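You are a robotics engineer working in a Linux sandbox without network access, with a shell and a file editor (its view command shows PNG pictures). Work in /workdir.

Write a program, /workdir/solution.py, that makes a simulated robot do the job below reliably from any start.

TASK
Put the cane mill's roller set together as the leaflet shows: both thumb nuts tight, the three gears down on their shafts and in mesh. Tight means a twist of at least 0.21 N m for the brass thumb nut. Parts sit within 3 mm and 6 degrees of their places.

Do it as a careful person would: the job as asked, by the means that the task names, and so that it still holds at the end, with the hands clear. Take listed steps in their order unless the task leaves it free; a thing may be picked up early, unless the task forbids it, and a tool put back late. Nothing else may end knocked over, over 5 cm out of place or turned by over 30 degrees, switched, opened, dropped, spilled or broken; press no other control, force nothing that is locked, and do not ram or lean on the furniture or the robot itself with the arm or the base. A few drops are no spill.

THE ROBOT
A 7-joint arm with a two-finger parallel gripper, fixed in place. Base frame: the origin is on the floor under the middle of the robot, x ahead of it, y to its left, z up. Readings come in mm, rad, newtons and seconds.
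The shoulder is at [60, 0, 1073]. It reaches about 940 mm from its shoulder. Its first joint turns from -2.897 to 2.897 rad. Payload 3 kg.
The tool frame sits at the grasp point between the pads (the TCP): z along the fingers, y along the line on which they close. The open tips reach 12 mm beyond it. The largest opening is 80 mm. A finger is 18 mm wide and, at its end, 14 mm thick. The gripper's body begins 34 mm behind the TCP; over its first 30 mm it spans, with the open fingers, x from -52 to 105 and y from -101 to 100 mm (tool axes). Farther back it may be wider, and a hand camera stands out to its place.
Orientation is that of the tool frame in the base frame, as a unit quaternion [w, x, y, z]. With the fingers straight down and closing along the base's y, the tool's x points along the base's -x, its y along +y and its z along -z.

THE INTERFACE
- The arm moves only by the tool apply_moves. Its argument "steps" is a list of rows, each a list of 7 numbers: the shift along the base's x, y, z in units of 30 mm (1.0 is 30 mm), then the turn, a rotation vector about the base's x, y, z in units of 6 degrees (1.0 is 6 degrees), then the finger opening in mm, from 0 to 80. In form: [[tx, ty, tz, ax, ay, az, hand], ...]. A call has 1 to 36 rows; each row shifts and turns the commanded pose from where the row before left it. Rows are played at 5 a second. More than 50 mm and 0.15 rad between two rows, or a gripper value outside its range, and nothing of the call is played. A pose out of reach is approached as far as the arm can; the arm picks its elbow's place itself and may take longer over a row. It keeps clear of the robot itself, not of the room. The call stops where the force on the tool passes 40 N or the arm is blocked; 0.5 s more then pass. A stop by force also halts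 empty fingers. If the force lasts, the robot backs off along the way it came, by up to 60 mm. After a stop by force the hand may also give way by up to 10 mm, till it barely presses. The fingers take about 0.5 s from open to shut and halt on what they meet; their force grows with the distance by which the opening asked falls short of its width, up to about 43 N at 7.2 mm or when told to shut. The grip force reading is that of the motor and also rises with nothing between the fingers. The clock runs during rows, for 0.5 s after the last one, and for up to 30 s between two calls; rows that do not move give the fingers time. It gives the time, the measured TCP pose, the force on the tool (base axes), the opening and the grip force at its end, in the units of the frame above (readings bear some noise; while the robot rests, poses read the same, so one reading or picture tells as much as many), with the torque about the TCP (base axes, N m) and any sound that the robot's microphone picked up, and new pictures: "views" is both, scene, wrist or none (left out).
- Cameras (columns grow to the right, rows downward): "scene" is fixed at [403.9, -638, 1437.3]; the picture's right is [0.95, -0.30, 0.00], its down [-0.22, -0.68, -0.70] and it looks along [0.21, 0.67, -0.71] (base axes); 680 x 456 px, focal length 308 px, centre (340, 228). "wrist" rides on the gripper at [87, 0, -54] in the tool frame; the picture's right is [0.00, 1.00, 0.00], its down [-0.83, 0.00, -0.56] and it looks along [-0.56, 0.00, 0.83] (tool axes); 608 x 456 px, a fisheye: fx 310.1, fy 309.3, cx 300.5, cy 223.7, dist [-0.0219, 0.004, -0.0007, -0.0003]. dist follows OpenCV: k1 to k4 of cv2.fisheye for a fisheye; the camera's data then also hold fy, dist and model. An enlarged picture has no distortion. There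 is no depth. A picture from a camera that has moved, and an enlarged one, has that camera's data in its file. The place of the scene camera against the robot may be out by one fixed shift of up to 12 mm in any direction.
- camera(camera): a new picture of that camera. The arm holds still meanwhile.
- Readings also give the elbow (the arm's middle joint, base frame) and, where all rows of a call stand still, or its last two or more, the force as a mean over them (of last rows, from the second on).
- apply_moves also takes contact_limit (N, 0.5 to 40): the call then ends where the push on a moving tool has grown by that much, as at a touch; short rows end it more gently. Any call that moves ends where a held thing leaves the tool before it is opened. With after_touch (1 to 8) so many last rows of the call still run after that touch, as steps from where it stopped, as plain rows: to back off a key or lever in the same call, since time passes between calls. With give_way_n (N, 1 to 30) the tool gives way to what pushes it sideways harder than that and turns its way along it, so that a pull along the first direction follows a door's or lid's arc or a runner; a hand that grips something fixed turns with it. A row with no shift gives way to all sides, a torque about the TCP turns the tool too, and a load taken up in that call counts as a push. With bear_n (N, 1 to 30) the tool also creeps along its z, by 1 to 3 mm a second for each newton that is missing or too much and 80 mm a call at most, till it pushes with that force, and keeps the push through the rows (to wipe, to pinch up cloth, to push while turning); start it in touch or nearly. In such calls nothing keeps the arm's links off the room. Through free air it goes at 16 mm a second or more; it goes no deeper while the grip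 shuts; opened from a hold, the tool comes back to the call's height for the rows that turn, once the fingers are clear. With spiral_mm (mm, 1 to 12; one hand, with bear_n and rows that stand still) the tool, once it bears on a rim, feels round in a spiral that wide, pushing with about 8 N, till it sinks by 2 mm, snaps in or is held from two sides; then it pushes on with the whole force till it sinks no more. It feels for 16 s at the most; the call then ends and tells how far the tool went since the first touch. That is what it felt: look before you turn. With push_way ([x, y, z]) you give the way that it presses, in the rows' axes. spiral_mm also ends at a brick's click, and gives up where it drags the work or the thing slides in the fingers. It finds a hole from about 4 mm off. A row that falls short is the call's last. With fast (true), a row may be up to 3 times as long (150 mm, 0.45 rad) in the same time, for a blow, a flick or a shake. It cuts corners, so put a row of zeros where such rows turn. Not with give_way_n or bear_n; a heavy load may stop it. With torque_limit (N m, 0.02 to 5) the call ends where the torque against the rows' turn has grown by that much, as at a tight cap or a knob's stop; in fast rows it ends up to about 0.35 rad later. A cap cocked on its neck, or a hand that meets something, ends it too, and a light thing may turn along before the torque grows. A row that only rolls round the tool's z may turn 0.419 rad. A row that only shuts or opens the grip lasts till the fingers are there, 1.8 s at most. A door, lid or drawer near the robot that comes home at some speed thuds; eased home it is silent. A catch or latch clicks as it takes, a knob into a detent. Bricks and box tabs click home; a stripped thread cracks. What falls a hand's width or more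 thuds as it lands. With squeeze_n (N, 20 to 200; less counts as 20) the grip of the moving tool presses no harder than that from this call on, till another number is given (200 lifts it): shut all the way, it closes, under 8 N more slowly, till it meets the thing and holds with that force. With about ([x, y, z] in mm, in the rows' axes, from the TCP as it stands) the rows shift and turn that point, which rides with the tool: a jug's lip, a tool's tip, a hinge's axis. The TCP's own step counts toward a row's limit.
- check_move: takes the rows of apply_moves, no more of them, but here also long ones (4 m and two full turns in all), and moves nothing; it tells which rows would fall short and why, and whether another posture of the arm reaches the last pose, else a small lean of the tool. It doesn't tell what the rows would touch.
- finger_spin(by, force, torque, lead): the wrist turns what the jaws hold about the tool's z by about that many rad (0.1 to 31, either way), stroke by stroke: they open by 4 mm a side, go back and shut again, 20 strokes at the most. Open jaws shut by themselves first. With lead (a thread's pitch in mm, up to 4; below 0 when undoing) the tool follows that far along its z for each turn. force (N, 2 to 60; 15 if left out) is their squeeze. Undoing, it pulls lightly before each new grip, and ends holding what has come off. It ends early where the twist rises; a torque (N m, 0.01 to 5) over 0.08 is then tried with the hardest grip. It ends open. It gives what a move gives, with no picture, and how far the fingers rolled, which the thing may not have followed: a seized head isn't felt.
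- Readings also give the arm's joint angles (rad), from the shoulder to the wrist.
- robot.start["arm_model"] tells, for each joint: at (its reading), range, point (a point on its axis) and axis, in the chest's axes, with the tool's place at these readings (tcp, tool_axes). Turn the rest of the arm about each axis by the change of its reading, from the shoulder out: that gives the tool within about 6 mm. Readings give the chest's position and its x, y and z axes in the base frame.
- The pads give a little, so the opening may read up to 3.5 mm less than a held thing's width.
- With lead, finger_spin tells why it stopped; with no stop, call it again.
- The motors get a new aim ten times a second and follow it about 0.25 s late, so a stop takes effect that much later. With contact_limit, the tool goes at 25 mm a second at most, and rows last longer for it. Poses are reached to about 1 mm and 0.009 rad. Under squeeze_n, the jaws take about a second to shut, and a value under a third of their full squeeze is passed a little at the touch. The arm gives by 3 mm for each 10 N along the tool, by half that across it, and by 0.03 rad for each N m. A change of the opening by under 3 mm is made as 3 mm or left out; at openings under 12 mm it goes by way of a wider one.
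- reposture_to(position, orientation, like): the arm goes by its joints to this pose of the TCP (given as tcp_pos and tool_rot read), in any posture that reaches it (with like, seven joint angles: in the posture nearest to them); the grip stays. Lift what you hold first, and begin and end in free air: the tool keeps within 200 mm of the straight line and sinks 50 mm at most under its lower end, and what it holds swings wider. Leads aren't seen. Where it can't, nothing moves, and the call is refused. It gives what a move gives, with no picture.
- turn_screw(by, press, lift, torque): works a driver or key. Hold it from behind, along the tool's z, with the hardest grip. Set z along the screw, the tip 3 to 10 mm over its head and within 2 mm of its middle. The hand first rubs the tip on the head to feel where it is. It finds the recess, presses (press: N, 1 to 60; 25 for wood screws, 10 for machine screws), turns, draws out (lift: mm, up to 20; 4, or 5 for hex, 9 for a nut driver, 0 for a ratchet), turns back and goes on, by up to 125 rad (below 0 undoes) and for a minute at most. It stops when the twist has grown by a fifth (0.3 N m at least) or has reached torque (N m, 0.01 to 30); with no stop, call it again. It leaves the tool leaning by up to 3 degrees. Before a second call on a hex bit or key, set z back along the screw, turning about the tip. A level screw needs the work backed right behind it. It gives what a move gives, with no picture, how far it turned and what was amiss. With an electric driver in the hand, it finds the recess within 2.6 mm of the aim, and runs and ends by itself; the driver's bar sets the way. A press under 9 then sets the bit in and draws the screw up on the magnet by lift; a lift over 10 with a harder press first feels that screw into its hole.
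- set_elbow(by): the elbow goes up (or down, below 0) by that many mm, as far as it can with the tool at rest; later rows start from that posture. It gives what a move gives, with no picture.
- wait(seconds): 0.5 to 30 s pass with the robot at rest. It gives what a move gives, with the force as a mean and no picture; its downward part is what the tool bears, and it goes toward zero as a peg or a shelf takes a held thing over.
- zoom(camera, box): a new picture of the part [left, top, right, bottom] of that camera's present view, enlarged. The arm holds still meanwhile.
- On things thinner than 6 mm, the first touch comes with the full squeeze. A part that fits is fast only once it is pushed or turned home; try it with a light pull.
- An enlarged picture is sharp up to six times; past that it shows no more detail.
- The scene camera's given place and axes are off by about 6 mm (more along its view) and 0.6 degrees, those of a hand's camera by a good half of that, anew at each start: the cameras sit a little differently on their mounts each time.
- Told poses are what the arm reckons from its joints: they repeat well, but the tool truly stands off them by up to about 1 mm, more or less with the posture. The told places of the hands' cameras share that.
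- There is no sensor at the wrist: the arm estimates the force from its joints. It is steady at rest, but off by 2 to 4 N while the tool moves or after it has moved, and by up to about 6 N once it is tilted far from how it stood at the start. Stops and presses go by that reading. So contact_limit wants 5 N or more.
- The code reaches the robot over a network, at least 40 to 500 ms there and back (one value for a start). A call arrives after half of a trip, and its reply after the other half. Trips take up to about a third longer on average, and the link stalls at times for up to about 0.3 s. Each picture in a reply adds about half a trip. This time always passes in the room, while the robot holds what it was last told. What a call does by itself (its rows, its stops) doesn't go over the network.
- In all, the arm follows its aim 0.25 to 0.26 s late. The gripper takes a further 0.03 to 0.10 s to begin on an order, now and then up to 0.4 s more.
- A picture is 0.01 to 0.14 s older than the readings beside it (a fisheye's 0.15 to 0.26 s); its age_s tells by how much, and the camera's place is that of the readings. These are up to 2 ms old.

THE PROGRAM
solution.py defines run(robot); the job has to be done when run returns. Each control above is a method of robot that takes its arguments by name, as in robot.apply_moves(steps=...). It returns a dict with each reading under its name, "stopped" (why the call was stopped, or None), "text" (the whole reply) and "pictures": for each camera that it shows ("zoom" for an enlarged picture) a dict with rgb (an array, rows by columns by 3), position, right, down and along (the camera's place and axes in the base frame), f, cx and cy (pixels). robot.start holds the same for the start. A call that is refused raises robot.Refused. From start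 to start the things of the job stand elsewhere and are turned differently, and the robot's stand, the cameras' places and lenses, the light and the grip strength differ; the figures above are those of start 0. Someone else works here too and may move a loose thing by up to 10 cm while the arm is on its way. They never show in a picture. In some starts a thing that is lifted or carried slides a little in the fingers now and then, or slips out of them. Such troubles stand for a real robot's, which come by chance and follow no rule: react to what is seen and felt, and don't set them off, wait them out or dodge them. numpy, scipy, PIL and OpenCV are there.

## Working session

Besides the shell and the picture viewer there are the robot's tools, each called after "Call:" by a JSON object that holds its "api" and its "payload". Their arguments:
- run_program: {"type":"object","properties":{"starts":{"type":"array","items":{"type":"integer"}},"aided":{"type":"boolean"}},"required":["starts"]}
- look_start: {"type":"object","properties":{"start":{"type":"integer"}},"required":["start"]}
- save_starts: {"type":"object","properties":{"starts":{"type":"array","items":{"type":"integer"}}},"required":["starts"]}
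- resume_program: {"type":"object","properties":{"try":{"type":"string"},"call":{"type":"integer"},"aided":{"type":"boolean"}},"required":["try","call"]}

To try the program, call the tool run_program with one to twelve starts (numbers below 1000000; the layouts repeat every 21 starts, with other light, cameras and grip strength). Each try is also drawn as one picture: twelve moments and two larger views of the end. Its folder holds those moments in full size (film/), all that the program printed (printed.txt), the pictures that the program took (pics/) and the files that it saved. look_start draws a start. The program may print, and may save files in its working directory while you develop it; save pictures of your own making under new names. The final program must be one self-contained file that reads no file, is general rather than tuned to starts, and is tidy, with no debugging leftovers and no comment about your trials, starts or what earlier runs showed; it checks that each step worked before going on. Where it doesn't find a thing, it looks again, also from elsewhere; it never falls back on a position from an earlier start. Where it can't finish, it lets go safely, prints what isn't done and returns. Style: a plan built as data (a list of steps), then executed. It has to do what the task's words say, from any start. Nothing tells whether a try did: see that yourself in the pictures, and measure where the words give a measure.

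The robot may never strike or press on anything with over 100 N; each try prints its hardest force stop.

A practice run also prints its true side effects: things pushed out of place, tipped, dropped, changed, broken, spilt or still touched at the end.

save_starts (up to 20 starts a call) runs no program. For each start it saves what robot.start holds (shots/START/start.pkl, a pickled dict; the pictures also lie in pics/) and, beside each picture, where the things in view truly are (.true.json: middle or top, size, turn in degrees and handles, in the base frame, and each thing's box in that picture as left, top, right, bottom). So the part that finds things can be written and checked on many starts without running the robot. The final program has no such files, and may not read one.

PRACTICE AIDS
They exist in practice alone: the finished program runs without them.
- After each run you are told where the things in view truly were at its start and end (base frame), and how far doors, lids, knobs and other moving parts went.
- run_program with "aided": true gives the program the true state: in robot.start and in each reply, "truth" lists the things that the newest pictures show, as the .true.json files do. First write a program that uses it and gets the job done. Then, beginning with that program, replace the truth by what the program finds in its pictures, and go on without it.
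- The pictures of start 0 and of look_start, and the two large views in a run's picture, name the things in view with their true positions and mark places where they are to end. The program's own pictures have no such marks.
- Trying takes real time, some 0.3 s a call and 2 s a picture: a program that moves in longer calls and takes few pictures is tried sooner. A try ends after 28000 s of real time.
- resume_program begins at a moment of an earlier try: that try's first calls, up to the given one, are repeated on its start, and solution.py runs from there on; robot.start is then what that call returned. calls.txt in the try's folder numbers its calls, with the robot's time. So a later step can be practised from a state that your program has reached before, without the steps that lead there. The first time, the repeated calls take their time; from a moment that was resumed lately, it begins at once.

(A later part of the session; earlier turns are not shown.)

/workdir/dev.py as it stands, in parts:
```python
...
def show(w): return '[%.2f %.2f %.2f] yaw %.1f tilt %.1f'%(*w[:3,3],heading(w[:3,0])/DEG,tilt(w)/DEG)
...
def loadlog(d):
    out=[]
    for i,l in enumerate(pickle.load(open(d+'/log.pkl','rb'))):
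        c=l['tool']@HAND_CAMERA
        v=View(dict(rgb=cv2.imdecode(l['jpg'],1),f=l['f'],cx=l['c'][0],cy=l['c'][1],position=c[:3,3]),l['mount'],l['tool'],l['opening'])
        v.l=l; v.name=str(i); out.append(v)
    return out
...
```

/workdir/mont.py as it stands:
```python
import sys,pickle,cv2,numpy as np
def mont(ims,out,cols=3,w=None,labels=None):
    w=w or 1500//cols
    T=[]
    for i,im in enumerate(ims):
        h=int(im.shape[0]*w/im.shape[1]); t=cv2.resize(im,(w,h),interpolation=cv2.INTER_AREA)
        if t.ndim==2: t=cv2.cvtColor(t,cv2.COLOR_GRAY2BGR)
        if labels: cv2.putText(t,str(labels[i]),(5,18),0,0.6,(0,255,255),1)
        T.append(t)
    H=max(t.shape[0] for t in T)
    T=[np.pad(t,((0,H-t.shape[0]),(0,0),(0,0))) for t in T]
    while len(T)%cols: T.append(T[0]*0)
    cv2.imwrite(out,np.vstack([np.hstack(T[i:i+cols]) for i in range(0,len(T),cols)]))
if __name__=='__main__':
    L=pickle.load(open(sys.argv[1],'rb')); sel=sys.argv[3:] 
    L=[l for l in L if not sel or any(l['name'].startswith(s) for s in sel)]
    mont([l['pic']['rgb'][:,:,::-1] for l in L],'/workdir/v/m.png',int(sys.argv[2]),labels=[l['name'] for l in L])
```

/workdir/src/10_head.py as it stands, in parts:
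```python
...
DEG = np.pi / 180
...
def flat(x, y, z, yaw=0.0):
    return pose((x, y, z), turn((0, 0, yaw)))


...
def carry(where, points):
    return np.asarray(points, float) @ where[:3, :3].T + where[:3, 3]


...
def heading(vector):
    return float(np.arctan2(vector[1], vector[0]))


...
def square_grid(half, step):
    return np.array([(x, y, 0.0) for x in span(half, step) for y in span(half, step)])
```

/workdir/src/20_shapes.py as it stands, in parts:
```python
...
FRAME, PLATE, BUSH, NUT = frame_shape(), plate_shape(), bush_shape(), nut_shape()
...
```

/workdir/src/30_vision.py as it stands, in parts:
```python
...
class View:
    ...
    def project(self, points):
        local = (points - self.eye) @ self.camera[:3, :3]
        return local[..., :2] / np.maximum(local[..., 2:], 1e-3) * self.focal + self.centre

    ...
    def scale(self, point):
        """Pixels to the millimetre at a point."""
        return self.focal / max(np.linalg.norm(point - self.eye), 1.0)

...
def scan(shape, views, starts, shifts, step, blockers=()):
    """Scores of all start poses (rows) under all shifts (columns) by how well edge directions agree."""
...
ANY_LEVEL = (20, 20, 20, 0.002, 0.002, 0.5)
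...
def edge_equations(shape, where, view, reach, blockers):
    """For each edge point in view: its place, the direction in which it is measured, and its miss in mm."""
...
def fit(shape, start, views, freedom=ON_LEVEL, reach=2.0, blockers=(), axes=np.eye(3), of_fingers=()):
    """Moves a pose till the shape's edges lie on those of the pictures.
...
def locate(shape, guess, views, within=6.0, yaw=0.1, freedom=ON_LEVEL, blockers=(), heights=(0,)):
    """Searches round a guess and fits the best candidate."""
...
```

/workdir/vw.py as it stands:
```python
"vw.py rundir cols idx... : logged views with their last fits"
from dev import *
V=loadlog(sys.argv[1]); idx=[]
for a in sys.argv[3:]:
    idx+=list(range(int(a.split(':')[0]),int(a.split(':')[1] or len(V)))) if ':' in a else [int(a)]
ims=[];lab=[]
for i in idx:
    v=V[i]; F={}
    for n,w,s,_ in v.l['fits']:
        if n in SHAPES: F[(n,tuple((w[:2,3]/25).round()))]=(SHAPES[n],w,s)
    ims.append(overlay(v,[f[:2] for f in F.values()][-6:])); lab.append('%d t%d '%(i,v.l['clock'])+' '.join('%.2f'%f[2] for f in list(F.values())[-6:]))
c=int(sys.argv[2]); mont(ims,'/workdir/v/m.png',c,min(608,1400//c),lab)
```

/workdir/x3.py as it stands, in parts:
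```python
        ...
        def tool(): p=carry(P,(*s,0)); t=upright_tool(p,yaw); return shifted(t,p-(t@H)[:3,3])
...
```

Call:
{"api": "run_program", "payload": {"starts": [0,1,2,3,4,5,6,7,8,9], "aided": true}}

```text
start 0: the program ran to its end; ended at 58 s after 40 calls; force stops 0; side effects: none; picture: runs/018_start0/film.png
truly, at the start (base frame, mm): cane mill frame middle [690.0, -3.0, 800.0], turned -175.0 degrees; large mill roller middle [611.0, 259.0, 803.0], turned -151.0 degrees; brass bush middle [629.0, -222.0, 751.0], turned 4.0 degrees; large gear middle [563.0, -312.0, 755.0], turned -86.0 degrees; small mill roller middle [821.0, 493.0, 766.0], turned 170.0 degrees; brass bush middle [635.0, -307.0, 751.0], turned 4.0 degrees; small gear middle [557.0, -225.0, 755.0], turned -69.0 degrees; small mill roller middle [694.0, 434.0, 803.0], turned -177.0 degrees; brass bush middle [642.0, -391.0, 751.0], turned 4.0 degrees; small gear middle [570.0, -400.0, 755.0], turned -52.0 degrees; bearing plate middle [721.0, -305.0, 771.0], turned 105.0 degrees; brass thumb nut middle [742.0, 324.0, 753.0], turned 76.0 degrees; brass thumb nut middle [697.0, 376.0, 753.0], turned -29.0 degrees; roller tray middle [708.0, 323.0, 748.0], turned -92.0 degrees
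truly, at the end (base frame, mm): cane mill frame middle [690.0, -3.0, 800.0], turned -175.0 degrees; large mill roller middle [611.0, 259.0, 803.0], turned -151.0 degrees; brass bush middle [629.0, -222.0, 751.0], turned 4.0 degrees; large gear middle [563.0, -312.0, 755.0], turned -86.0 degrees; small mill roller middle [821.0, 493.0, 766.0], turned 170.0 degrees; brass bush middle [635.0, -307.0, 751.0], turned 4.0 degrees; small gear middle [557.0, -225.0, 755.0], turned -69.0 degrees; small mill roller middle [694.0, 434.0, 803.0], turned -177.0 degrees; brass bush middle [642.0, -391.0, 751.0], turned 4.0 degrees; small gear middle [570.0, -400.0, 755.0], turned -52.0 degrees; bearing plate middle [721.0, -305.0, 771.0], turned 105.0 degrees; brass thumb nut middle [742.0, 324.0, 753.0], turned 76.0 degrees; brass thumb nut middle [697.0, 376.0, 753.0], turned -29.0 degrees; roller tray middle [708.0, 323.0, 748.0], turned -92.0 degrees
frame [691.79 0.02 739.51] yaw -174.6 tilt 0.0 6 2.3
cal [689.87 -1.97 740.34] yaw -174.7 tilt 0.0 0.86 [-2.08  0.38  0.55] [ 0.36  0.01 -0.  ] wall -140.0 True True 5.0

start 1: the program ran to its end; ended at 49 s after 42 calls; force stops 0; side effects: none; picture: runs/018_start1/film.png
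truly, at the start (base frame, mm): cane mill frame middle [664.0, -57.0, 800.0], turned -27.0 degrees; large mill roller middle [701.0, 64.0, 767.0], turned -159.0 degrees; brass bush middle [636.0, -266.0, 751.0], turned 2.0 degrees; large gear middle [567.0, -354.0, 755.0], turned -88.0 degrees; small mill roller middle [699.0, 389.0, 803.0], turned 89.0 degrees; brass bush middle [639.0, -351.0, 751.0], turned 2.0 degrees; small gear middle [564.0, -266.0, 755.0], turned -71.0 degrees; small mill roller middle [717.0, 150.0, 803.0], turned -173.0 degrees; brass bush middle [642.0, -436.0, 751.0], turned 2.0 degrees; small gear middle [570.0, -442.0, 755.0], turned -54.0 degrees; bearing plate middle [747.0, -442.0, 770.0], turned -141.0 degrees; brass thumb nut middle [589.0, 360.0, 753.0], turned -174.0 degrees; brass thumb nut middle [696.0, 263.0, 753.0], turned -131.0 degrees
truly, at the end (base frame, mm): cane mill frame middle [664.0, -57.0, 800.0], turned -27.0 degrees; large mill roller middle [701.0, 64.0, 767.0], turned -159.0 degrees; brass bush middle [636.0, -266.0, 751.0], turned 2.0 degrees; large gear middle [567.0, -354.0, 755.0], turned -88.0 degrees; small mill roller middle [699.0, 389.0, 803.0], turned 89.0 degrees; brass bush middle [639.0, -351.0, 751.0], turned 2.0 degrees; small gear middle [564.0, -266.0, 755.0], turned -71.0 degrees; small mill roller middle [717.0, 150.0, 803.0], turned -173.0 degrees; brass bush middle [642.0, -436.0, 751.0], turned 2.0 degrees; small gear middle [570.0, -442.0, 755.0], turned -54.0 degrees; bearing plate middle [747.0, -442.0, 770.0], turned -141.0 degrees; brass thumb nut middle [589.0, 360.0, 753.0], turned -174.0 degrees; brass thumb nut middle [696.0, 263.0, 753.0], turned -131.0 degrees; roller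 tray middle [667.0, 260.0, 748.0], turned -87.0 degrees
frame [664.98 -60.21 740.15] yaw -27.0 tilt 0.0 6 2.8
cal [664.74 -59.10 738.70] yaw -26.8 tilt 0.0 0.5 [ 2.47 -3.82 -0.08] [-0.26 -0.22  0.05] wall -130.0 True True 5.1

start 2: the program ran to its end; ended at 48 s after 37 calls; force stops 0; side effects: none; picture: runs/018_start2/film.png
truly, at the start (base frame, mm): cane mill frame middle [424.0, 518.0, 800.0], turned -128.0 degrees; large mill roller middle [267.0, 566.0, 803.0], turned -55.0 degrees; brass bush middle [642.0, 327.0, 751.0], turned -6.0 degrees; large gear middle [583.0, 131.0, 755.0], turned -45.0 degrees; small mill roller middle [198.0, 826.0, 803.0], turned -61.0 degrees; brass bush middle [618.0, 215.0, 751.0], turned 135.0 degrees; small gear middle [521.0, 194.0, 755.0], turned -28.0 degrees; small mill roller middle [257.0, 761.0, 803.0], turned 88.0 degrees; brass bush middle [694.0, 122.0, 751.0], turned 45.0 degrees; small gear middle [666.0, 56.0, 755.0], turned 113.0 degrees; bearing plate middle [792.0, 220.0, 771.0], turned -108.0 degrees; brass thumb nut middle [123.0, 647.0, 753.0], turned 69.0 degrees; brass thumb nut middle [208.0, 682.0, 753.0], turned -19.0 degrees; roller tray middle [201.0, 659.0, 748.0], turned -49.0 degrees
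truly, at the end (base frame, mm): cane mill frame middle [424.0, 518.0, 800.0], turned -128.0 degrees; large mill roller middle [267.0, 566.0, 803.0], turned -55.0 degrees; brass bush middle [642.0, 327.0, 751.0], turned -6.0 degrees; large gear middle [583.0, 131.0, 755.0], turned -45.0 degrees; small mill roller middle [198.0, 826.0, 803.0], turned -61.0 degrees; brass bush middle [618.0, 215.0, 751.0], turned 135.0 degrees; small gear middle [521.0, 194.0, 755.0], turned -28.0 degrees; small mill roller middle [257.0, 761.0, 803.0], turned 88.0 degrees; brass bush middle [694.0, 122.0, 751.0], turned 45.0 degrees; small gear middle [666.0, 56.0, 755.0], turned 113.0 degrees; bearing plate middle [792.0, 220.0, 771.0], turned -108.0 degrees; brass thumb nut middle [123.0, 647.0, 753.0], turned 69.0 degrees; brass thumb nut middle [208.0, 682.0, 753.0], turned -19.0 degrees; roller tray middle [201.0, 659.0, 748.0], turned -49.0 degrees
frame [421.35 517.50 745.10] yaw -128.5 tilt 0.0 5 3.0
cal [424.02 518.72 740.55] yaw -128.3 tilt 0.0 0.81 [-2.55 -0.02  5.15] [ 0.02 -0.05 -0.18] wall -145.0 True True 5.5

start 3: the program ran to its end; ended at 66 s after 44 calls; force stops 0; side effects: none; picture: runs/018_start3/film.png
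truly, at the start (base frame, mm): cane mill frame middle [494.0, 527.0, 800.0], turned 127.0 degrees; large mill roller middle [282.0, 440.0, 767.0], turned 43.0 degrees; brass bush middle [615.0, 375.0, 751.0], turned -166.0 degrees; large gear middle [563.0, 164.0, 755.0], turned -47.0 degrees; small mill roller middle [120.0, 864.0, 766.0], turned -142.0 degrees; brass bush middle [616.0, 213.0, 751.0], turned 43.0 degrees; small gear middle [503.0, 228.0, 755.0], turned -30.0 degrees; small mill roller middle [171.0, 668.0, 803.0], turned 60.0 degrees; brass bush middle [674.0, 151.0, 751.0], turned 43.0 degrees; small gear middle [607.0, 93.0, 755.0], turned -132.0 degrees; bearing plate middle [723.0, 265.0, 771.0], turned -114.0 degrees; brass thumb nut middle [272.0, 602.0, 753.0], turned -110.0 degrees; brass thumb nut middle [-4.0, 720.0, 749.0], turned 170.0 degrees; roller tray middle [188.0, 682.0, 748.0], turned -45.0 degrees
truly, at the end (base frame, mm): cane mill frame middle [494.0, 527.0, 800.0], turned 127.0 degrees; large mill roller middle [282.0, 440.0, 767.0], turned 43.0 degrees; brass bush middle [615.0, 375.0, 751.0], turned -166.0 degrees; large gear middle [563.0, 164.0, 755.0], turned -47.0 degrees; small mill roller middle [120.0, 864.0, 766.0], turned -142.0 degrees; brass bush middle [616.0, 213.0, 751.0], turned 43.0 degrees; small gear middle [503.0, 228.0, 755.0], turned -30.0 degrees; small mill roller middle [171.0, 668.0, 803.0], turned 60.0 degrees; brass bush middle [674.0, 151.0, 751.0], turned 43.0 degrees; small gear middle [607.0, 93.0, 755.0], turned -132.0 degrees; bearing plate middle [723.0, 265.0, 771.0], turned -114.0 degrees; brass thumb nut middle [272.0, 602.0, 753.0], turned -110.0 degrees; brass thumb nut middle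 [-4.0, 720.0, 749.0], turned 170.0 degrees; roller tray middle [188.0, 682.0, 748.0], turned -45.0 degrees
frame [493.65 533.07 739.57] yaw 126.8 tilt 0.0 5 7.4
cal [493.07 531.79 739.03] yaw 126.8 tilt 0.0 0.36 [-2.99  2.13  5.41] [ 0.39  0.41 -0.03] wall -140.0 True True 9.7

start 4: the program ran to its end; ended at 53 s after 37 calls; force stops 0; side effects: none; picture: runs/018_start4/film.png
truly, at the start (base frame, mm): cane mill frame middle [769.0, 150.0, 800.0], turned 69.0 degrees; large mill roller middle [560.0, 102.0, 799.0], turned 92.0 degrees; brass bush middle [630.0, -68.0, 751.0], turned 0.0 degrees; large gear middle [558.0, -153.0, 755.0], turned -90.0 degrees; small mill roller middle [768.0, 543.0, 803.0], turned -41.0 degrees; brass bush middle [635.0, -186.0, 751.0], turned 82.0 degrees; small gear middle [558.0, -65.0, 755.0], turned -73.0 degrees; small mill roller middle [573.0, 656.0, 761.0], turned 4.0 degrees; brass bush middle [630.0, -238.0, 751.0], turned 0.0 degrees; small gear middle [558.0, -241.0, 755.0], turned -56.0 degrees; bearing plate middle [779.0, -168.0, 770.0], turned -160.0 degrees; brass thumb nut middle [512.0, 529.0, 753.0], turned -2.0 degrees; brass thumb nut middle [717.0, 357.0, 753.0], turned -29.0 degrees; roller tray middle [649.0, 443.0, 748.0], turned -85.0 degrees
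truly, at the end (base frame, mm): cane mill frame middle [769.0, 150.0, 800.0], turned 69.0 degrees; large mill roller middle [560.0, 102.0, 799.0], turned 92.0 degrees; brass bush middle [630.0, -68.0, 751.0], turned 0.0 degrees; large gear middle [558.0, -153.0, 755.0], turned -90.0 degrees; small mill roller middle [768.0, 543.0, 803.0], turned -41.0 degrees; brass bush middle [635.0, -186.0, 751.0], turned 82.0 degrees; small gear middle [558.0, -65.0, 755.0], turned -73.0 degrees; small mill roller middle [573.0, 656.0, 761.0], turned 4.0 degrees; brass bush middle [630.0, -238.0, 751.0], turned 0.0 degrees; small gear middle [558.0, -241.0, 755.0], turned -56.0 degrees; bearing plate middle [779.0, -168.0, 770.0], turned -160.0 degrees; brass thumb nut middle [512.0, 529.0, 753.0], turned -2.0 degrees; brass thumb nut middle [717.0, 357.0, 753.0], turned -29.0 degrees; roller tray middle [649.0, 443.0, 748.0], turned -85.0 degrees
frame [769.00 145.14 738.60] yaw 69.4 tilt 0.0 5 3.1
cal [769.93 149.37 739.78] yaw 69.2 tilt 0.0 0.8 [1.11 2.23 2.45] [-0.06  0.09  0.04] wall -130.0 True True 5.5

start 5: the program ran to its end; ended at 49 s after 38 calls; force stops 0; side effects: none; picture: runs/018_start5/film.png
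truly, at the start (base frame, mm): cane mill frame middle [764.0, 100.0, 800.0], turned 30.0 degrees; large mill roller middle [583.0, 217.0, 799.0], turned 49.0 degrees; brass bush middle [673.0, -128.0, 751.0], turned 53.0 degrees; large gear middle [594.0, -203.0, 755.0], turned -90.0 degrees; small mill roller middle [606.0, 530.0, 803.0], turned 30.0 degrees; brass bush middle [669.0, -237.0, 751.0], turned -170.0 degrees; small gear middle [595.0, -115.0, 755.0], turned -73.0 degrees; small mill roller middle [751.0, 326.0, 803.0], turned -23.0 degrees; brass bush middle [666.0, -288.0, 751.0], turned 0.0 degrees; small gear middle [594.0, -291.0, 755.0], turned -56.0 degrees; bearing plate middle [769.0, -204.0, 771.0], turned -90.0 degrees; brass thumb nut middle [815.0, 434.0, 753.0], turned 126.0 degrees; brass thumb nut middle [826.0, 333.0, 753.0], turned 88.0 degrees
truly, at the end (base frame, mm): cane mill frame middle [764.0, 100.0, 800.0], turned 30.0 degrees; large mill roller middle [583.0, 217.0, 799.0], turned 49.0 degrees; brass bush middle [673.0, -128.0, 751.0], turned 53.0 degrees; large gear middle [594.0, -203.0, 755.0], turned -90.0 degrees; small mill roller middle [606.0, 530.0, 803.0], turned 30.0 degrees; brass bush middle [669.0, -237.0, 751.0], turned -170.0 degrees; small gear middle [595.0, -115.0, 755.0], turned -73.0 degrees; small mill roller middle [751.0, 326.0, 803.0], turned -23.0 degrees; brass bush middle [666.0, -288.0, 751.0], turned 0.0 degrees; small gear middle [594.0, -291.0, 755.0], turned -56.0 degrees; bearing plate middle [769.0, -204.0, 771.0], turned -90.0 degrees; brass thumb nut middle [815.0, 434.0, 753.0], turned 126.0 degrees; brass thumb nut middle [826.0, 333.0, 753.0], turned 88.0 degrees; roller tray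 middle [749.0, 428.0, 748.0], turned -89.0 degrees
frame [765.71 106.30 743.59] yaw 29.9 tilt 0.0 5 3.6
cal [765.21 102.96 740.24] yaw 29.9 tilt 0.0 0.45 [-3.45 -0.26  2.43] [0.23 0.35 0.09] wall -145.0 True True 5.8

start 6: the program ran to its end; ended at 67 s after 51 calls; force stops 0; side effects: none; picture: runs/018_start6/film.png
truly, at the start (base frame, mm): cane mill frame middle [405.0, 544.0, 800.0], turned 147.0 degrees; large mill roller middle [89.0, 507.0, 803.0], turned 145.0 degrees; brass bush middle [654.0, 139.0, 747.0], turned -128.0 degrees; large gear middle [469.0, 186.0, 755.0], turned -45.0 degrees; small mill roller middle [135.0, 831.0, 803.0], turned 122.0 degrees; brass bush middle [520.0, 237.0, 751.0], turned 45.0 degrees; small gear middle [407.0, 248.0, 755.0], turned -28.0 degrees; small mill roller middle [92.0, 671.0, 803.0], turned -64.0 degrees; brass bush middle [570.0, 199.0, 751.0], turned -84.0 degrees; small gear middle [531.0, 124.0, 755.0], turned -11.0 degrees; bearing plate middle [593.0, 334.0, 771.0], turned -63.0 degrees; brass thumb nut middle [195.0, 683.0, 753.0], turned -1.0 degrees; brass thumb nut middle [-13.0, 619.0, 753.0], turned 138.0 degrees; gear tray middle [541.0, 258.0, 748.0], turned -45.0 degrees
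truly, at the end (base frame, mm): cane mill frame middle [405.0, 544.0, 800.0], turned 147.0 degrees; large mill roller middle [89.0, 507.0, 803.0], turned 145.0 degrees; brass bush middle [654.0, 139.0, 747.0], turned -128.0 degrees; large gear middle [469.0, 186.0, 755.0], turned -45.0 degrees; small mill roller middle [135.0, 831.0, 803.0], turned 122.0 degrees; brass bush middle [520.0, 237.0, 751.0], turned 45.0 degrees; small gear middle [407.0, 248.0, 755.0], turned -28.0 degrees; small mill roller middle [92.0, 671.0, 803.0], turned -64.0 degrees; brass bush middle [570.0, 199.0, 751.0], turned -84.0 degrees; small gear middle [531.0, 124.0, 755.0], turned -11.0 degrees; bearing plate middle [593.0, 334.0, 771.0], turned -63.0 degrees; brass thumb nut middle [195.0, 683.0, 753.0], turned -1.0 degrees; brass thumb nut middle [-13.0, 619.0, 753.0], turned 138.0 degrees; roller tray middle [123.0, 665.0, 748.0], turned -45.0 degrees
frame [402.60 547.60 735.04] yaw 146.9 tilt 0.0 9 8.9
cal [405.93 545.28 739.64] yaw 146.7 tilt 0.0 0.74 [-0.32 -0.31 -4.07] [-0.24 -0.36  0.06] wall -135.0 True True 11.3

start 7: the program ran to its end; ended at 57 s after 43 calls; force stops 0; side effects: none; picture: runs/018_start7/film.png
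truly, at the start (base frame, mm): cane mill frame middle [477.0, -478.0, 800.0], turned -171.0 degrees; large mill roller middle [388.0, -329.0, 799.0], turned -117.0 degrees; brass bush middle [240.0, -551.0, 751.0], turned -38.0 degrees; large gear middle [131.0, -573.0, 755.0], turned -128.0 degrees; small mill roller middle [759.0, -106.0, 799.0], turned 63.0 degrees; brass bush middle [187.0, -617.0, 751.0], turned -38.0 degrees; small gear middle [185.0, -504.0, 755.0], turned -111.0 degrees; small mill roller middle [607.0, -125.0, 803.0], turned -172.0 degrees; brass bush middle [134.0, -684.0, 751.0], turned -38.0 degrees; small gear middle [76.0, -642.0, 755.0], turned -94.0 degrees; bearing plate middle [298.0, -672.0, 771.0], turned 76.0 degrees; brass thumb nut middle [817.0, -169.0, 749.0], turned -103.0 degrees; brass thumb nut middle [703.0, -54.0, 749.0], turned 3.0 degrees; gear tray middle [211.0, -636.0, 748.0], turned -128.0 degrees; roller tray middle [644.0, -237.0, 748.0], turned -138.0 degrees; leaflet middle [679.0, -649.0, 873.0], turned -146.0 degrees
truly, at the end (base frame, mm): cane mill frame middle [477.0, -478.0, 800.0], turned -171.0 degrees; large mill roller middle [388.0, -329.0, 799.0], turned -117.0 degrees; brass bush middle [240.0, -551.0, 751.0], turned -38.0 degrees; large gear middle [131.0, -573.0, 755.0], turned -128.0 degrees; small mill roller middle [759.0, -106.0, 799.0], turned 63.0 degrees; brass bush middle [187.0, -617.0, 751.0], turned -38.0 degrees; small gear middle [185.0, -504.0, 755.0], turned -111.0 degrees; small mill roller middle [607.0, -125.0, 803.0], turned -172.0 degrees; brass bush middle [134.0, -684.0, 751.0], turned -38.0 degrees; small gear middle [76.0, -642.0, 755.0], turned -94.0 degrees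; bearing plate middle [298.0, -672.0, 771.0], turned 76.0 degrees; brass thumb nut middle [817.0, -169.0, 749.0], turned -103.0 degrees; brass thumb nut middle [703.0, -54.0, 749.0], turned 3.0 degrees; roller tray middle [644.0, -237.0, 748.0], turned -138.0 degrees
frame [478.85 -481.65 735.05] yaw -170.1 tilt 0.0 5 3.7
cal [477.27 -480.99 741.38] yaw -170.7 tilt 0.0 0.54 [ 1.59  0.71 -4.55] [-0.23 -0.37  0.55] wall -130.0 True True 6.2

start 8: the program ran to its end; ended at 48 s after 40 calls; force stops 0; side effects: none; picture: runs/018_start8/film.png
truly, at the start (base frame, mm): cane mill frame middle [394.0, 475.0, 800.0], turned -159.0 degrees; large mill roller middle [177.0, 598.0, 803.0], turned -63.0 degrees; brass bush middle [548.0, 305.0, 751.0], turned 51.0 degrees; large gear middle [568.0, 195.0, 755.0], turned -39.0 degrees; small mill roller middle [274.0, 652.0, 803.0], turned -44.0 degrees; brass bush middle [586.0, 266.0, 751.0], turned -50.0 degrees; small gear middle [500.0, 251.0, 755.0], turned -22.0 degrees; brass bush middle [707.0, 191.0, 751.0], turned 19.0 degrees; small gear middle [634.0, 126.0, 755.0], turned 129.0 degrees; bearing plate middle [637.0, 354.0, 771.0], turned 104.0 degrees; brass thumb nut middle [130.0, 757.0, 753.0], turned 179.0 degrees; brass thumb nut middle [55.0, 737.0, 753.0], turned -69.0 degrees; gear tray middle [632.0, 274.0, 748.0], turned -39.0 degrees
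truly, at the end (base frame, mm): cane mill frame middle [394.0, 475.0, 800.0], turned -159.0 degrees; large mill roller middle [177.0, 598.0, 803.0], turned -63.0 degrees; brass bush middle [548.0, 305.0, 751.0], turned 51.0 degrees; large gear middle [568.0, 195.0, 755.0], turned -39.0 degrees; small mill roller middle [274.0, 652.0, 803.0], turned -44.0 degrees; brass bush middle [586.0, 266.0, 751.0], turned -50.0 degrees; small gear middle [500.0, 251.0, 755.0], turned -22.0 degrees; small mill roller middle [185.0, 864.0, 803.0], turned -102.0 degrees; brass bush middle [707.0, 191.0, 751.0], turned 19.0 degrees; small gear middle [634.0, 126.0, 755.0], turned 129.0 degrees; bearing plate middle [637.0, 354.0, 771.0], turned 104.0 degrees; brass thumb nut middle [130.0, 757.0, 753.0], turned 179.0 degrees; brass thumb nut middle [55.0, 737.0, 753.0], turned -69.0 degrees; roller tray middle [191.0, 704.0, 748.0], turned -48.0 degrees
frame [395.49 474.36 743.53] yaw -158.8 tilt 0.0 5 4.2
cal [393.39 474.88 739.39] yaw -159.2 tilt 0.0 0.52 [ 1.89 -2.09  3.74] [0.16 0.13 0.27] wall -135.0 True True 6.3

start 9: the program ran to its end; ended at 47 s after 37 calls; force stops 0; side effects: none; picture: runs/018_start9/film.png
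truly, at the start (base frame, mm): cane mill frame middle [380.0, 515.0, 800.0], turned 57.0 degrees; large mill roller middle [154.0, 635.0, 803.0], turned 48.0 degrees; brass bush middle [467.0, 369.0, 751.0], turned 41.0 degrees; large gear middle [468.0, 257.0, 755.0], turned -49.0 degrees; small mill roller middle [327.0, 749.0, 766.0], turned -115.0 degrees; brass bush middle [523.0, 304.0, 751.0], turned 41.0 degrees; small gear middle [411.0, 324.0, 755.0], turned -32.0 degrees; small mill roller middle [203.0, 845.0, 803.0], turned 42.0 degrees; brass bush middle [592.0, 222.0, 751.0], turned -64.0 degrees; small gear middle [523.0, 165.0, 755.0], turned 162.0 degrees; bearing plate middle [637.0, 381.0, 770.0], turned 66.0 degrees; brass thumb nut middle [14.0, 812.0, 753.0], turned -178.0 degrees; brass thumb nut middle [216.0, 712.0, 753.0], turned 37.0 degrees
truly, at the end (base frame, mm): cane mill frame middle [380.0, 515.0, 800.0], turned 57.0 degrees; large mill roller middle [154.0, 635.0, 803.0], turned 48.0 degrees; brass bush middle [467.0, 369.0, 751.0], turned 41.0 degrees; large gear middle [468.0, 257.0, 755.0], turned -49.0 degrees; small mill roller middle [327.0, 749.0, 766.0], turned -115.0 degrees; brass bush middle [523.0, 304.0, 751.0], turned 41.0 degrees; small gear middle [411.0, 324.0, 755.0], turned -32.0 degrees; small mill roller middle [203.0, 845.0, 803.0], turned 42.0 degrees; brass bush middle [592.0, 222.0, 751.0], turned -64.0 degrees; small gear middle [523.0, 165.0, 755.0], turned 162.0 degrees; bearing plate middle [637.0, 381.0, 770.0], turned 66.0 degrees; brass thumb nut middle [14.0, 812.0, 753.0], turned -178.0 degrees; brass thumb nut middle [216.0, 712.0, 753.0], turned 37.0 degrees; roller tray middle [105.0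, 762.0, 748.0], turned -41.0 degrees
frame [383.96 512.81 743.26] yaw 57.0 tilt 0.0 5 4.0
cal [381.41 514.04 740.28] yaw 57.3 tilt 0.0 0.73 [-0.4  -1.67  0.1 ] [0.04 0.35 0.06] wall -130.0 True True 6.4
```

```bash
cd /workdir; python3 vw.py runs/018_start3 5 5:14
```

```text
(no output)
```

View /workdir/v/m.png

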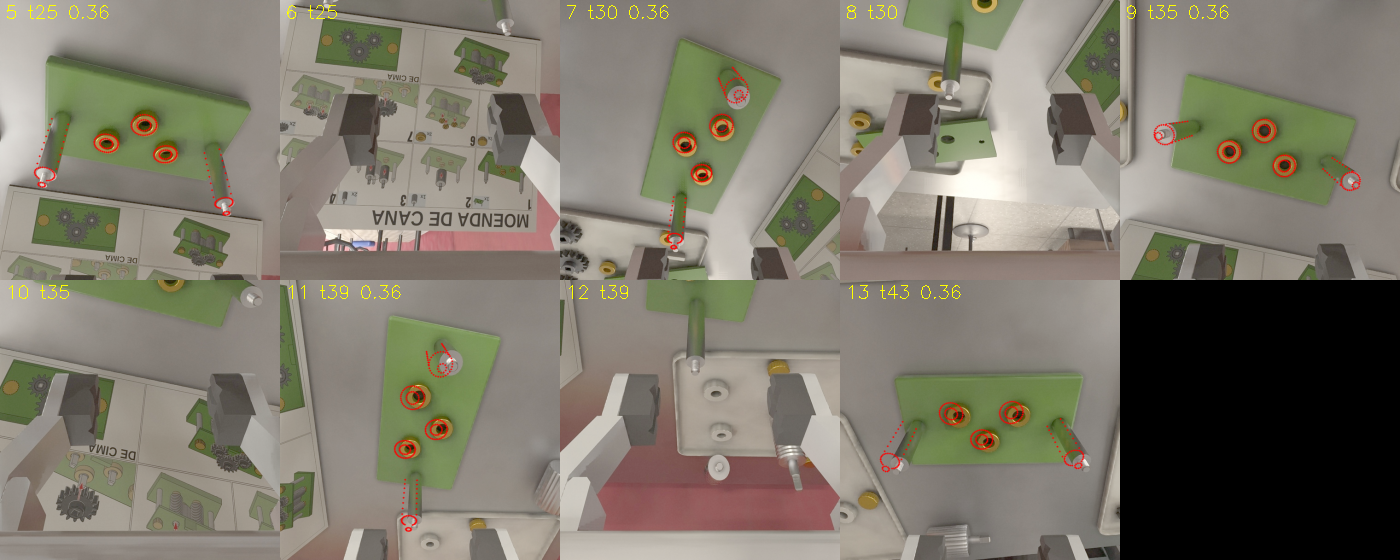

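```bash
cd /workdir; cat > c1.py <<'E'
from dev import *
from scipy.optimize import least_squares
import time
def load(d):
    V=loadlog(d); S=pickle.load(open(d+'/survey.pkl','rb')); mount=np.zeros(6)
    for v in V: v.mount=mount
    a=max(S['inner'])+1
    cal=[v for v in V if v.l['opening']<60]
    fing=[v for v in cal if np.linalg.norm(v.project(carry(v.tool,(9,0,2)))-304)<60 and 650<v.focal<900 ]
    return V,S,mount,cal
for d in sorted(glob.glob('runs/018_start*')):
    V,S,mount,cal=load(d)
    fing=cal[1:8:2][:4]; near=[v for v in cal if v not in fing]; inner=[V[i] for i in S['inner']]
    for v in fing: v.hand=[]
    F0=S['frame']; t0=time.time()
    ms=[locate(FRAME,F0,[v],20,.05,ANY_LEVEL) for v in near]
    P=FRAME.points[::9]; marks=[v.project(carry(m.pose,P)) for v,m in zip(near,ms)]
    def res(x):
        mount[:]=x[4:]; w=carry(flat(*x[:4]),P)
        return np.concatenate([((v.project(w)-k)/v.scale(x[:3])).ravel() for v,k in zip(near,marks)]+[mount/(4,4,4,.006,.006,.006)])
    r=least_squares(res,np.r_[F0[:3,3],heading(F0[:3,0]),np.zeros(6)],loss='soft_l1'); res(r.x); F=flat(*r.x[:4])
    print(d[-7:],[round(m.share,2) for m in ms],'z %.2f'%F[2,3],mount[:3],mount[3:]/DEG,'rms %.2f'%np.sqrt((r.fun**2).mean()))
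    for reach in (3,1):
        m=fit(FRAME,F,near+inner,ANY_LEVEL,reach,of_fingers=fing); F=m.pose
    print('     with fingers z %.2f'%F[2,3],mount[:3],mount[3:]/DEG,round(m.share,2),[round(float((np.abs(edge_equations(v.fingers,v.tool,v,.5,())[2])<.3).mean()),2) for v in fing],'%.1f'%(time.time()-t0))
E
python3 c1.py
```

```text
_start0 [np.float64(0.8), np.float64(0.87), np.float64(0.92), np.float64(0.91), np.float64(0.9)] z 740.92 [-1.72 -0.69 -0.03] [ 0.09 -0.07  0.09] rms 0.19
     with fingers z 740.34 [-2.08  0.37  0.54] [ 0.36  0.01 -0.01] 0.86 [0.98, 1.0, 0.98, 0.98] 0.8
_start1 [np.float64(0.82), np.float64(0.81), np.float64(0.85), np.float64(0.94), np.float64(0.9)] z 742.71 [ 6.72 -2.42 -2.08] [ 0.08 -1.13  1.72] rms 0.71
     with fingers z 741.19 [ 4.02 -2.67 -0.93] [ 0.15 -0.51  1.39] 0.57 [0.84, 0.66, 0.68, 0.68] 0.7
_start2 [np.float64(0.87), np.float64(0.92), np.float64(0.93), np.float64(0.96), np.float64(0.94)] z 743.64 [-2.82  1.86  2.24] [ 0.05 -0.01 -0.07] rms 0.21
     with fingers z 740.54 [-2.55 -0.01  5.14] [ 0.02 -0.05 -0.18] 0.81 [1.0, 0.98, 1.0, 1.0] 0.7
_start3 [np.float64(0.89), np.float64(0.79), np.float64(0.92), np.float64(0.9), np.float64(0.95)] z 741.63 [-5.15 -0.29 -3.5 ] [0.1  0.03 0.1 ] rms 0.19
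     with fingers z 740.24 [-4.86 -0.46 -2.18] [ 0.21 -0.02  0.07] 0.88 [1.0, 0.95, 0.95, 0.98] 0.7
_start4 [np.float64(0.88), np.float64(0.79), np.float64(0.83), np.float64(0.9), np.float64(0.89)] z 740.67 [1.34 2.94 1.53] [-0.02  0.08 -0.15] rms 0.18
     with fingers z 739.79 [1.11 2.22 2.45] [-0.06  0.09  0.04] 0.8 [0.91, 1.0, 0.95, 1.0] 0.7
_start5 [np.float64(0.89), np.float64(0.91), np.float64(0.94), np.float64(0.92), np.float64(0.95)] z 740.18 [-2.43 -0.8   2.44] [ 0.12 -0.17  0.36] rms 0.25
     with fingers z 740.25 [-2.45 -0.27  2.41] [ 0.22 -0.18  0.25] 0.83 [0.98, 1.0, 0.91, 0.98] 0.7
_start6 [np.float64(0.93), np.float64(0.96), np.float64(0.89), np.float64(0.91), np.float64(0.84)] z 742.88 [-0.77  2.6  -6.84] [ 0.05 -0.31  0.37] rms 0.52
     with fingers z 744.50 [-0.35  2.03 -7.68] [-0.26 -0.35  0.03] 0.72 [0.7, 0.36, 0.52, 0.3] 0.7
_start7 [np.float64(0.72), np.float64(0.69), np.float64(0.86), np.float64(0.88), np.float64(0.84)] z 741.10 [ 1.66  1.24 -5.79] [ 0.18 -0.1   0.31] rms 0.53
     with fingers z 739.85 [ 0.88  1.69 -5.16] [ 0.37 -0.    0.46] 0.74 [1.0, 0.98, 0.91, 0.98] 0.7
_start8 [np.float64(0.8), np.float64(0.9), np.float64(0.87), np.float64(0.94), np.float64(0.86)] z 744.62 [-5.18  0.78 -0.45] [ 0.31  2.14 -2.66] rms 0.97
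     with fingers z 743.15 [-1.58  0.27  0.54] [ 0.34  1.25 -1.87] 0.49 [0.55, 0.41, 0.32, 0.41] 0.7
_start9 [np.float64(0.84), np.float64(0.86), np.float64(0.78), np.float64(0.86), np.float64(0.82)] z 740.56 [ 2.08 -1.98 -0.58] [-0.06 -0.22  0.54] rms 0.33
     with fingers z 740.25 [-0.38 -1.65  0.09] [0.06 0.34 0.07] 0.73 [0.95, 0.98, 0.98, 0.98] 0.7
```

```bash
cd /workdir; cat > c2.py <<'E'
from dev import *
for d in ['runs/018_start1','runs/018_start8','runs/018_start6','runs/018_start3']:
    V=loadlog(d); S=pickle.load(open(d+'/survey.pkl','rb'))
    for v in V: v.mount=np.zeros(6)
    cal=[v for v in V if v.l['opening']<60]; fing=cal[1:8:2][:4]; near=[v for v in cal if v not in fing]
    print(d)
    for v in near:
        m=locate(FRAME,S['frame'],[v],20,.05,ANY_LEVEL); print('  ',v.name,show(m.pose),round(m.share,2),v.l['clock'])
E
python3 c2.py; head -30 runs/018_start8/calls.txt | cut -c1-150; cat runs/018_start8/pics/*zoom*.json | head -40
```

```text
runs/018_start1
   6 [667.44 -58.17 743.26] yaw -26.8 tilt 0.0 0.82 18.5
   8 [660.04 -60.90 742.44] yaw -26.2 tilt 0.1 0.81 23.3
   10 [666.26 -60.32 741.04] yaw -26.8 tilt 0.1 0.85 26.7
   12 [665.61 -54.59 742.07] yaw -26.8 tilt 0.0 0.94 30.8
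   14 [660.78 -54.33 743.16] yaw -27.0 tilt 0.1 0.9 33.8
runs/018_start8
   5 [399.85 472.63 745.68] yaw -159.2 tilt 0.0 0.8 17.2
   7 [392.46 472.22 743.82] yaw -159.0 tilt 0.1 0.9 20.4
   9 [397.06 475.13 743.50] yaw -158.7 tilt 0.1 0.87 24.2
   11 [395.03 478.63 745.09] yaw -158.9 tilt 0.1 0.94 28.3
   13 [391.31 478.13 745.17] yaw -158.8 tilt 0.0 0.86 31.3
runs/018_start6
   9 [405.83 549.61 737.70] yaw 147.1 tilt 0.1 0.93 36.2
   11 [408.53 546.03 734.78] yaw 146.9 tilt 0.1 0.96 40.3
   13 [404.42 546.01 734.97] yaw 146.7 tilt 0.1 0.89 43.4
   15 [402.82 544.70 735.82] yaw 146.9 tilt 0.1 0.91 46.6
   17 [406.94 543.12 736.54] yaw 146.9 tilt 0.0 0.84 49.5
runs/018_start3
   5 [492.48 533.31 740.10] yaw 127.0 tilt 0.1 0.89 25.6
   7 [498.98 530.31 739.12] yaw 126.7 tilt 0.1 0.79 30.2
   9 [491.32 532.06 738.16] yaw 126.7 tilt 0.0 0.92 35.6
   11 [488.74 525.73 739.07] yaw 126.5 tilt 0.0 0.9 39.3
   13 [494.66 521.92 739.00] yaw 126.6 tilt 0.1 0.95 43.7
1 0.9 s apply_moves
2 2.3 s apply_moves
3 2.3 s zoom
4 3.7 s apply_moves
5 3.8 s zoom
6 5.1 s apply_moves
7 5.2 s zoom
8 12.0 s apply_moves
9 12.0 s zoom
10 14.2 s apply_moves
11 14.2 s zoom
12 17.2 s apply_moves
13 17.2 s zoom
14 17.3 s zoom
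15 20.4 s apply_moves
16 20.4 s zoom
17 20.5 s zoom
18 23.5 s apply_moves
19 24.2 s apply_moves
20 24.3 s zoom
21 24.4 s zoom
22 27.4 s apply_moves
23 28.3 s apply_moves
24 28.3 s zoom
25 28.4 s zoom
26 31.3 s apply_moves
27 31.3 s zoom
28 37.5 s apply_moves
29 37.6 s zoom
30 39.1 s apply_moves
{"position": [386.1, 65.0, 1167.7], "right": [-0.1978, 0.9803, 0.0074], "down": [0.8123, 0.1596, 0.561], "along": [0.5487, 0.117, -0.8277], "f": 381.2, "cx": 305.0, "cy": 418.8, "age_s": 0.228}{"position": [344.1, 174.2, 1166.5], "right": [-0.5211, 0.8535, 0.0018], "down": [0.7047, 0.4291, 0.5651], "along": [0.4815, 0.2957, -0.8251], "f": 381.2, "cx": 305.0, "cy": 418.8, "age_s": 0.22}{"position": [267.3, 260.9, 1166.8], "right": [-0.7831, 0.6219, 0.0017], "down": [0.5157, 0.6478, 0.5608], "along": [0.3477, 0.44, -0.828], "f": 381.2, "cx": 305.0, "cy": 418.8, "age_s": 0.212}{"position": [52.0, 333.6, 1166.4], "right": [-0.9998, -0.0224, -0.0016], "down": [-0.0194, 0.8258, 0.5636], "along": [-0.0113, 0.5635, -0.8261], "f": 381.2, "cx": 305.0, "cy": 418.8, "age_s": 0.231}{"position": [165.5, 316.2, 1166.3], "right": [-0.9473, 0.3205, 0.0034], "down": [0.2666, 0.7823, 0.563], "along": [0.1777, 0.5341, -0.8265], "f": 381.2, "cx": 305.0, "cy": 418.8, "age_s": 0.237}{"position": [266.4, 293.8, 1038.3], "right": [-0.8158, 0.5782, 0.0011], "down": [0.3808, 0.5358, 0.7537], "along": [0.4352, 0.6152, -0.6573], "f": 644.0, "cx": 309.5, "cy": 401.5, "age_s": 0.238}{"position": [266.2, 293.8, 1038.3], "right": [-0.8159, 0.5781, 0.0004], "down": [0.38, 0.5358, 0.7541], "along": [0.4357, 0.6154, -0.6568], "f": 626.8, "cx": 305.3, "cy": 13.8, "age_s": 0.217}{"position": [288.6, 537.9, 1032.7], "right": [0.5057, 0.8627, -0.001], "down": [0.714, -0.4179, 0.5619], "along": [0.4844, -0.2849, -0.8272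], "f": 480.7, "cx": 306.3, "cy": 389.9, "age_s": 0.214}{"position": [288.6, 537.9, 1032.5], "right": [0.5055, 0.8628, -0.0015], "down": [0.7142, -0.4175, 0.5619], "along": [0.4842, -0.2852, -0.8272], "f": 626.8, "cx": 305.3, "cy": 13.8, "age_s": 0.227}{"position": [374.1, 445.9, 1071.4], "right": [-0.8156, 0.5787, -0.0031], "down": [0.5604, 0.791, 0.2456], "along": [0.1446, 0.1985, -0.9694], "f": 508.0, "cx": 302.6, "cy": 393.9, "age_s": 0.229}{"position": [374.1, 445.8, 1071.4], "right": [-0.8155, 0.5787, -0.0031], "down": [0.5604, 0.791, 0.2456], "along": [0.1446, 0.1985, -0.9694], "f": 626.8, "cx": 305.3, "cy": 13.8, "age_s": 0.232}{"position": [489.3, 395.2, 1033.5], "right": [-0.6472, -0.7623, 0.002], "down": [-0.6302, 0.5365, 0.5614], "along": [-0.429, 0.362, -0.8275], "f": 480.7, "cx": 306.3, "cy": 390.9, "age_s": 0.226}{"position": [489.4, 395.2, 1033.5], "right": [-0.6473, -0.7623, 0.0021], "down": [-0.6301, 0.5365, 0.5615], "along": [-0.4291, 0.362, -0.8275], "f": 626.8, "cx": 305.3, "cy": 13.8, "age_s": 0.239}{"position": [496.7, 560.9, 1050.9], "right": [0.6405, -0.7679, 0.0002], "down": [-0.6358, -0.5302, 0.5609], "along": [-0.4306, -0.3594, -0.8279], "f": 533.3, "cx": 303.8, "cy": 393.3, "age_s": 0.237}{"position": [630.8, 196.2, 1113.5], "right": [-0.3208, 0.9471, -0.0021], "down": [0.7831, 0.2664, 0.5619], "along": [0.5328, 0.1787, -0.8272], "f": 381.2, "cx": 305.0, "cy": 418.8, "age_s": 0.214}{"position": [542.1, 364.0, 1112.7], "right": [-0.5977, 0.8017, -0.0046], "down": [0.6622, 0.4969, 0.5609], "along": [0.452, 0.3322, -0.8279], "f": 381.2, "cx": 305.0, "cy": 418.8, "age_s": 0.215}{"position": [406.4, 493.8, 1112.7], "right": [-0.8176, 0.5758, 0.0009], "down": [0.4757, 0.6745, 0.5647], "along": [0.3246, 0.4621, -0.8253], "f": 381.2, "cx": 305.0, "cy":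 418.8, "age_s": 0.212}{"position": [238.3, 576.8, 1113.1], "right": [-0.9564, 0.292, 0.0034], "down": [0.2431, 0.7898, 0.5632], "along": [0.1618, 0.5394, -0.8263], "f": 381.2, "cx": 305.0, "cy": 418.8, "age_s": 0.227}{"position": [49.0, 603.8, 1113.1], "right": [-0.9999, -0.015, 0.0069], "down": [-0.0085, 0.8275, 0.5614], "along": [-0.0142, 0.5613, -0.8276], "f": 381.2, "cx": 305.0, "cy": 418.8, "age_s": 0.224}
```

```bash
cd /workdir; cat > c3.py <<'E'
from dev import *
for d in sorted(glob.glob('runs/018_start*')):
    V=loadlog(d); S=pickle.load(open(d+'/survey.pkl','rb'))
    for v in V: v.mount=np.zeros(6)
    cal=[v for v in V if v.l['opening']<60]; fing=cal[1:8:2][:4]
    g=square_grid(9,.5)[:,[2,0,1]]
    sc=0
    for v in fing:
        v.hand=[]; sc=sc+scan(v.fingers,[v],[v.tool],g@v.tool[:3,:3].T,.6)[0]/4
    b=sc.argmax(); far=np.linalg.norm(g-g[b],axis=1)>2; b2=np.where(far,sc,-1).argmax()
    print(d,g[b],'%.2f'%sc[b],g[b2],'%.2f'%sc[b2])
E
python3 c3.py
```

```text
runs/018_start0 [ 0.   2.  -0.5] 0.87 [ 0.   7.  -0.5] 0.53
runs/018_start1 [ 0. -3. -4.] 0.62 [ 0.  -0.5 -4. ] 0.59
runs/018_start2 [ 0.   1.5 -2. ] 0.68 [ 0.  4. -2.] 0.65
runs/018_start3 [0. 5. 0.] 0.67 [0.  8.5 0. ] 0.50
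runs/018_start4 [0. 0. 2.] 0.66 [ 0.  -2.5  2. ] 0.66
runs/018_start5 [ 0.   3.  -1.5] 0.81 [ 0.  -2.  -1.5] 0.50
runs/018_start6 [0.  0.  1.5] 0.60 [0. 2. 2.] 0.57
runs/018_start7 [ 0. -1.  3.] 0.65 [0. 3. 3.] 0.51
runs/018_start8 [ 0.  -2.  -4.5] 0.83 [ 0.  -6.5 -4.5] 0.49
runs/018_start9 [ 0.  0. -2.] 0.74 [ 0.  4. -2.] 0.52
```

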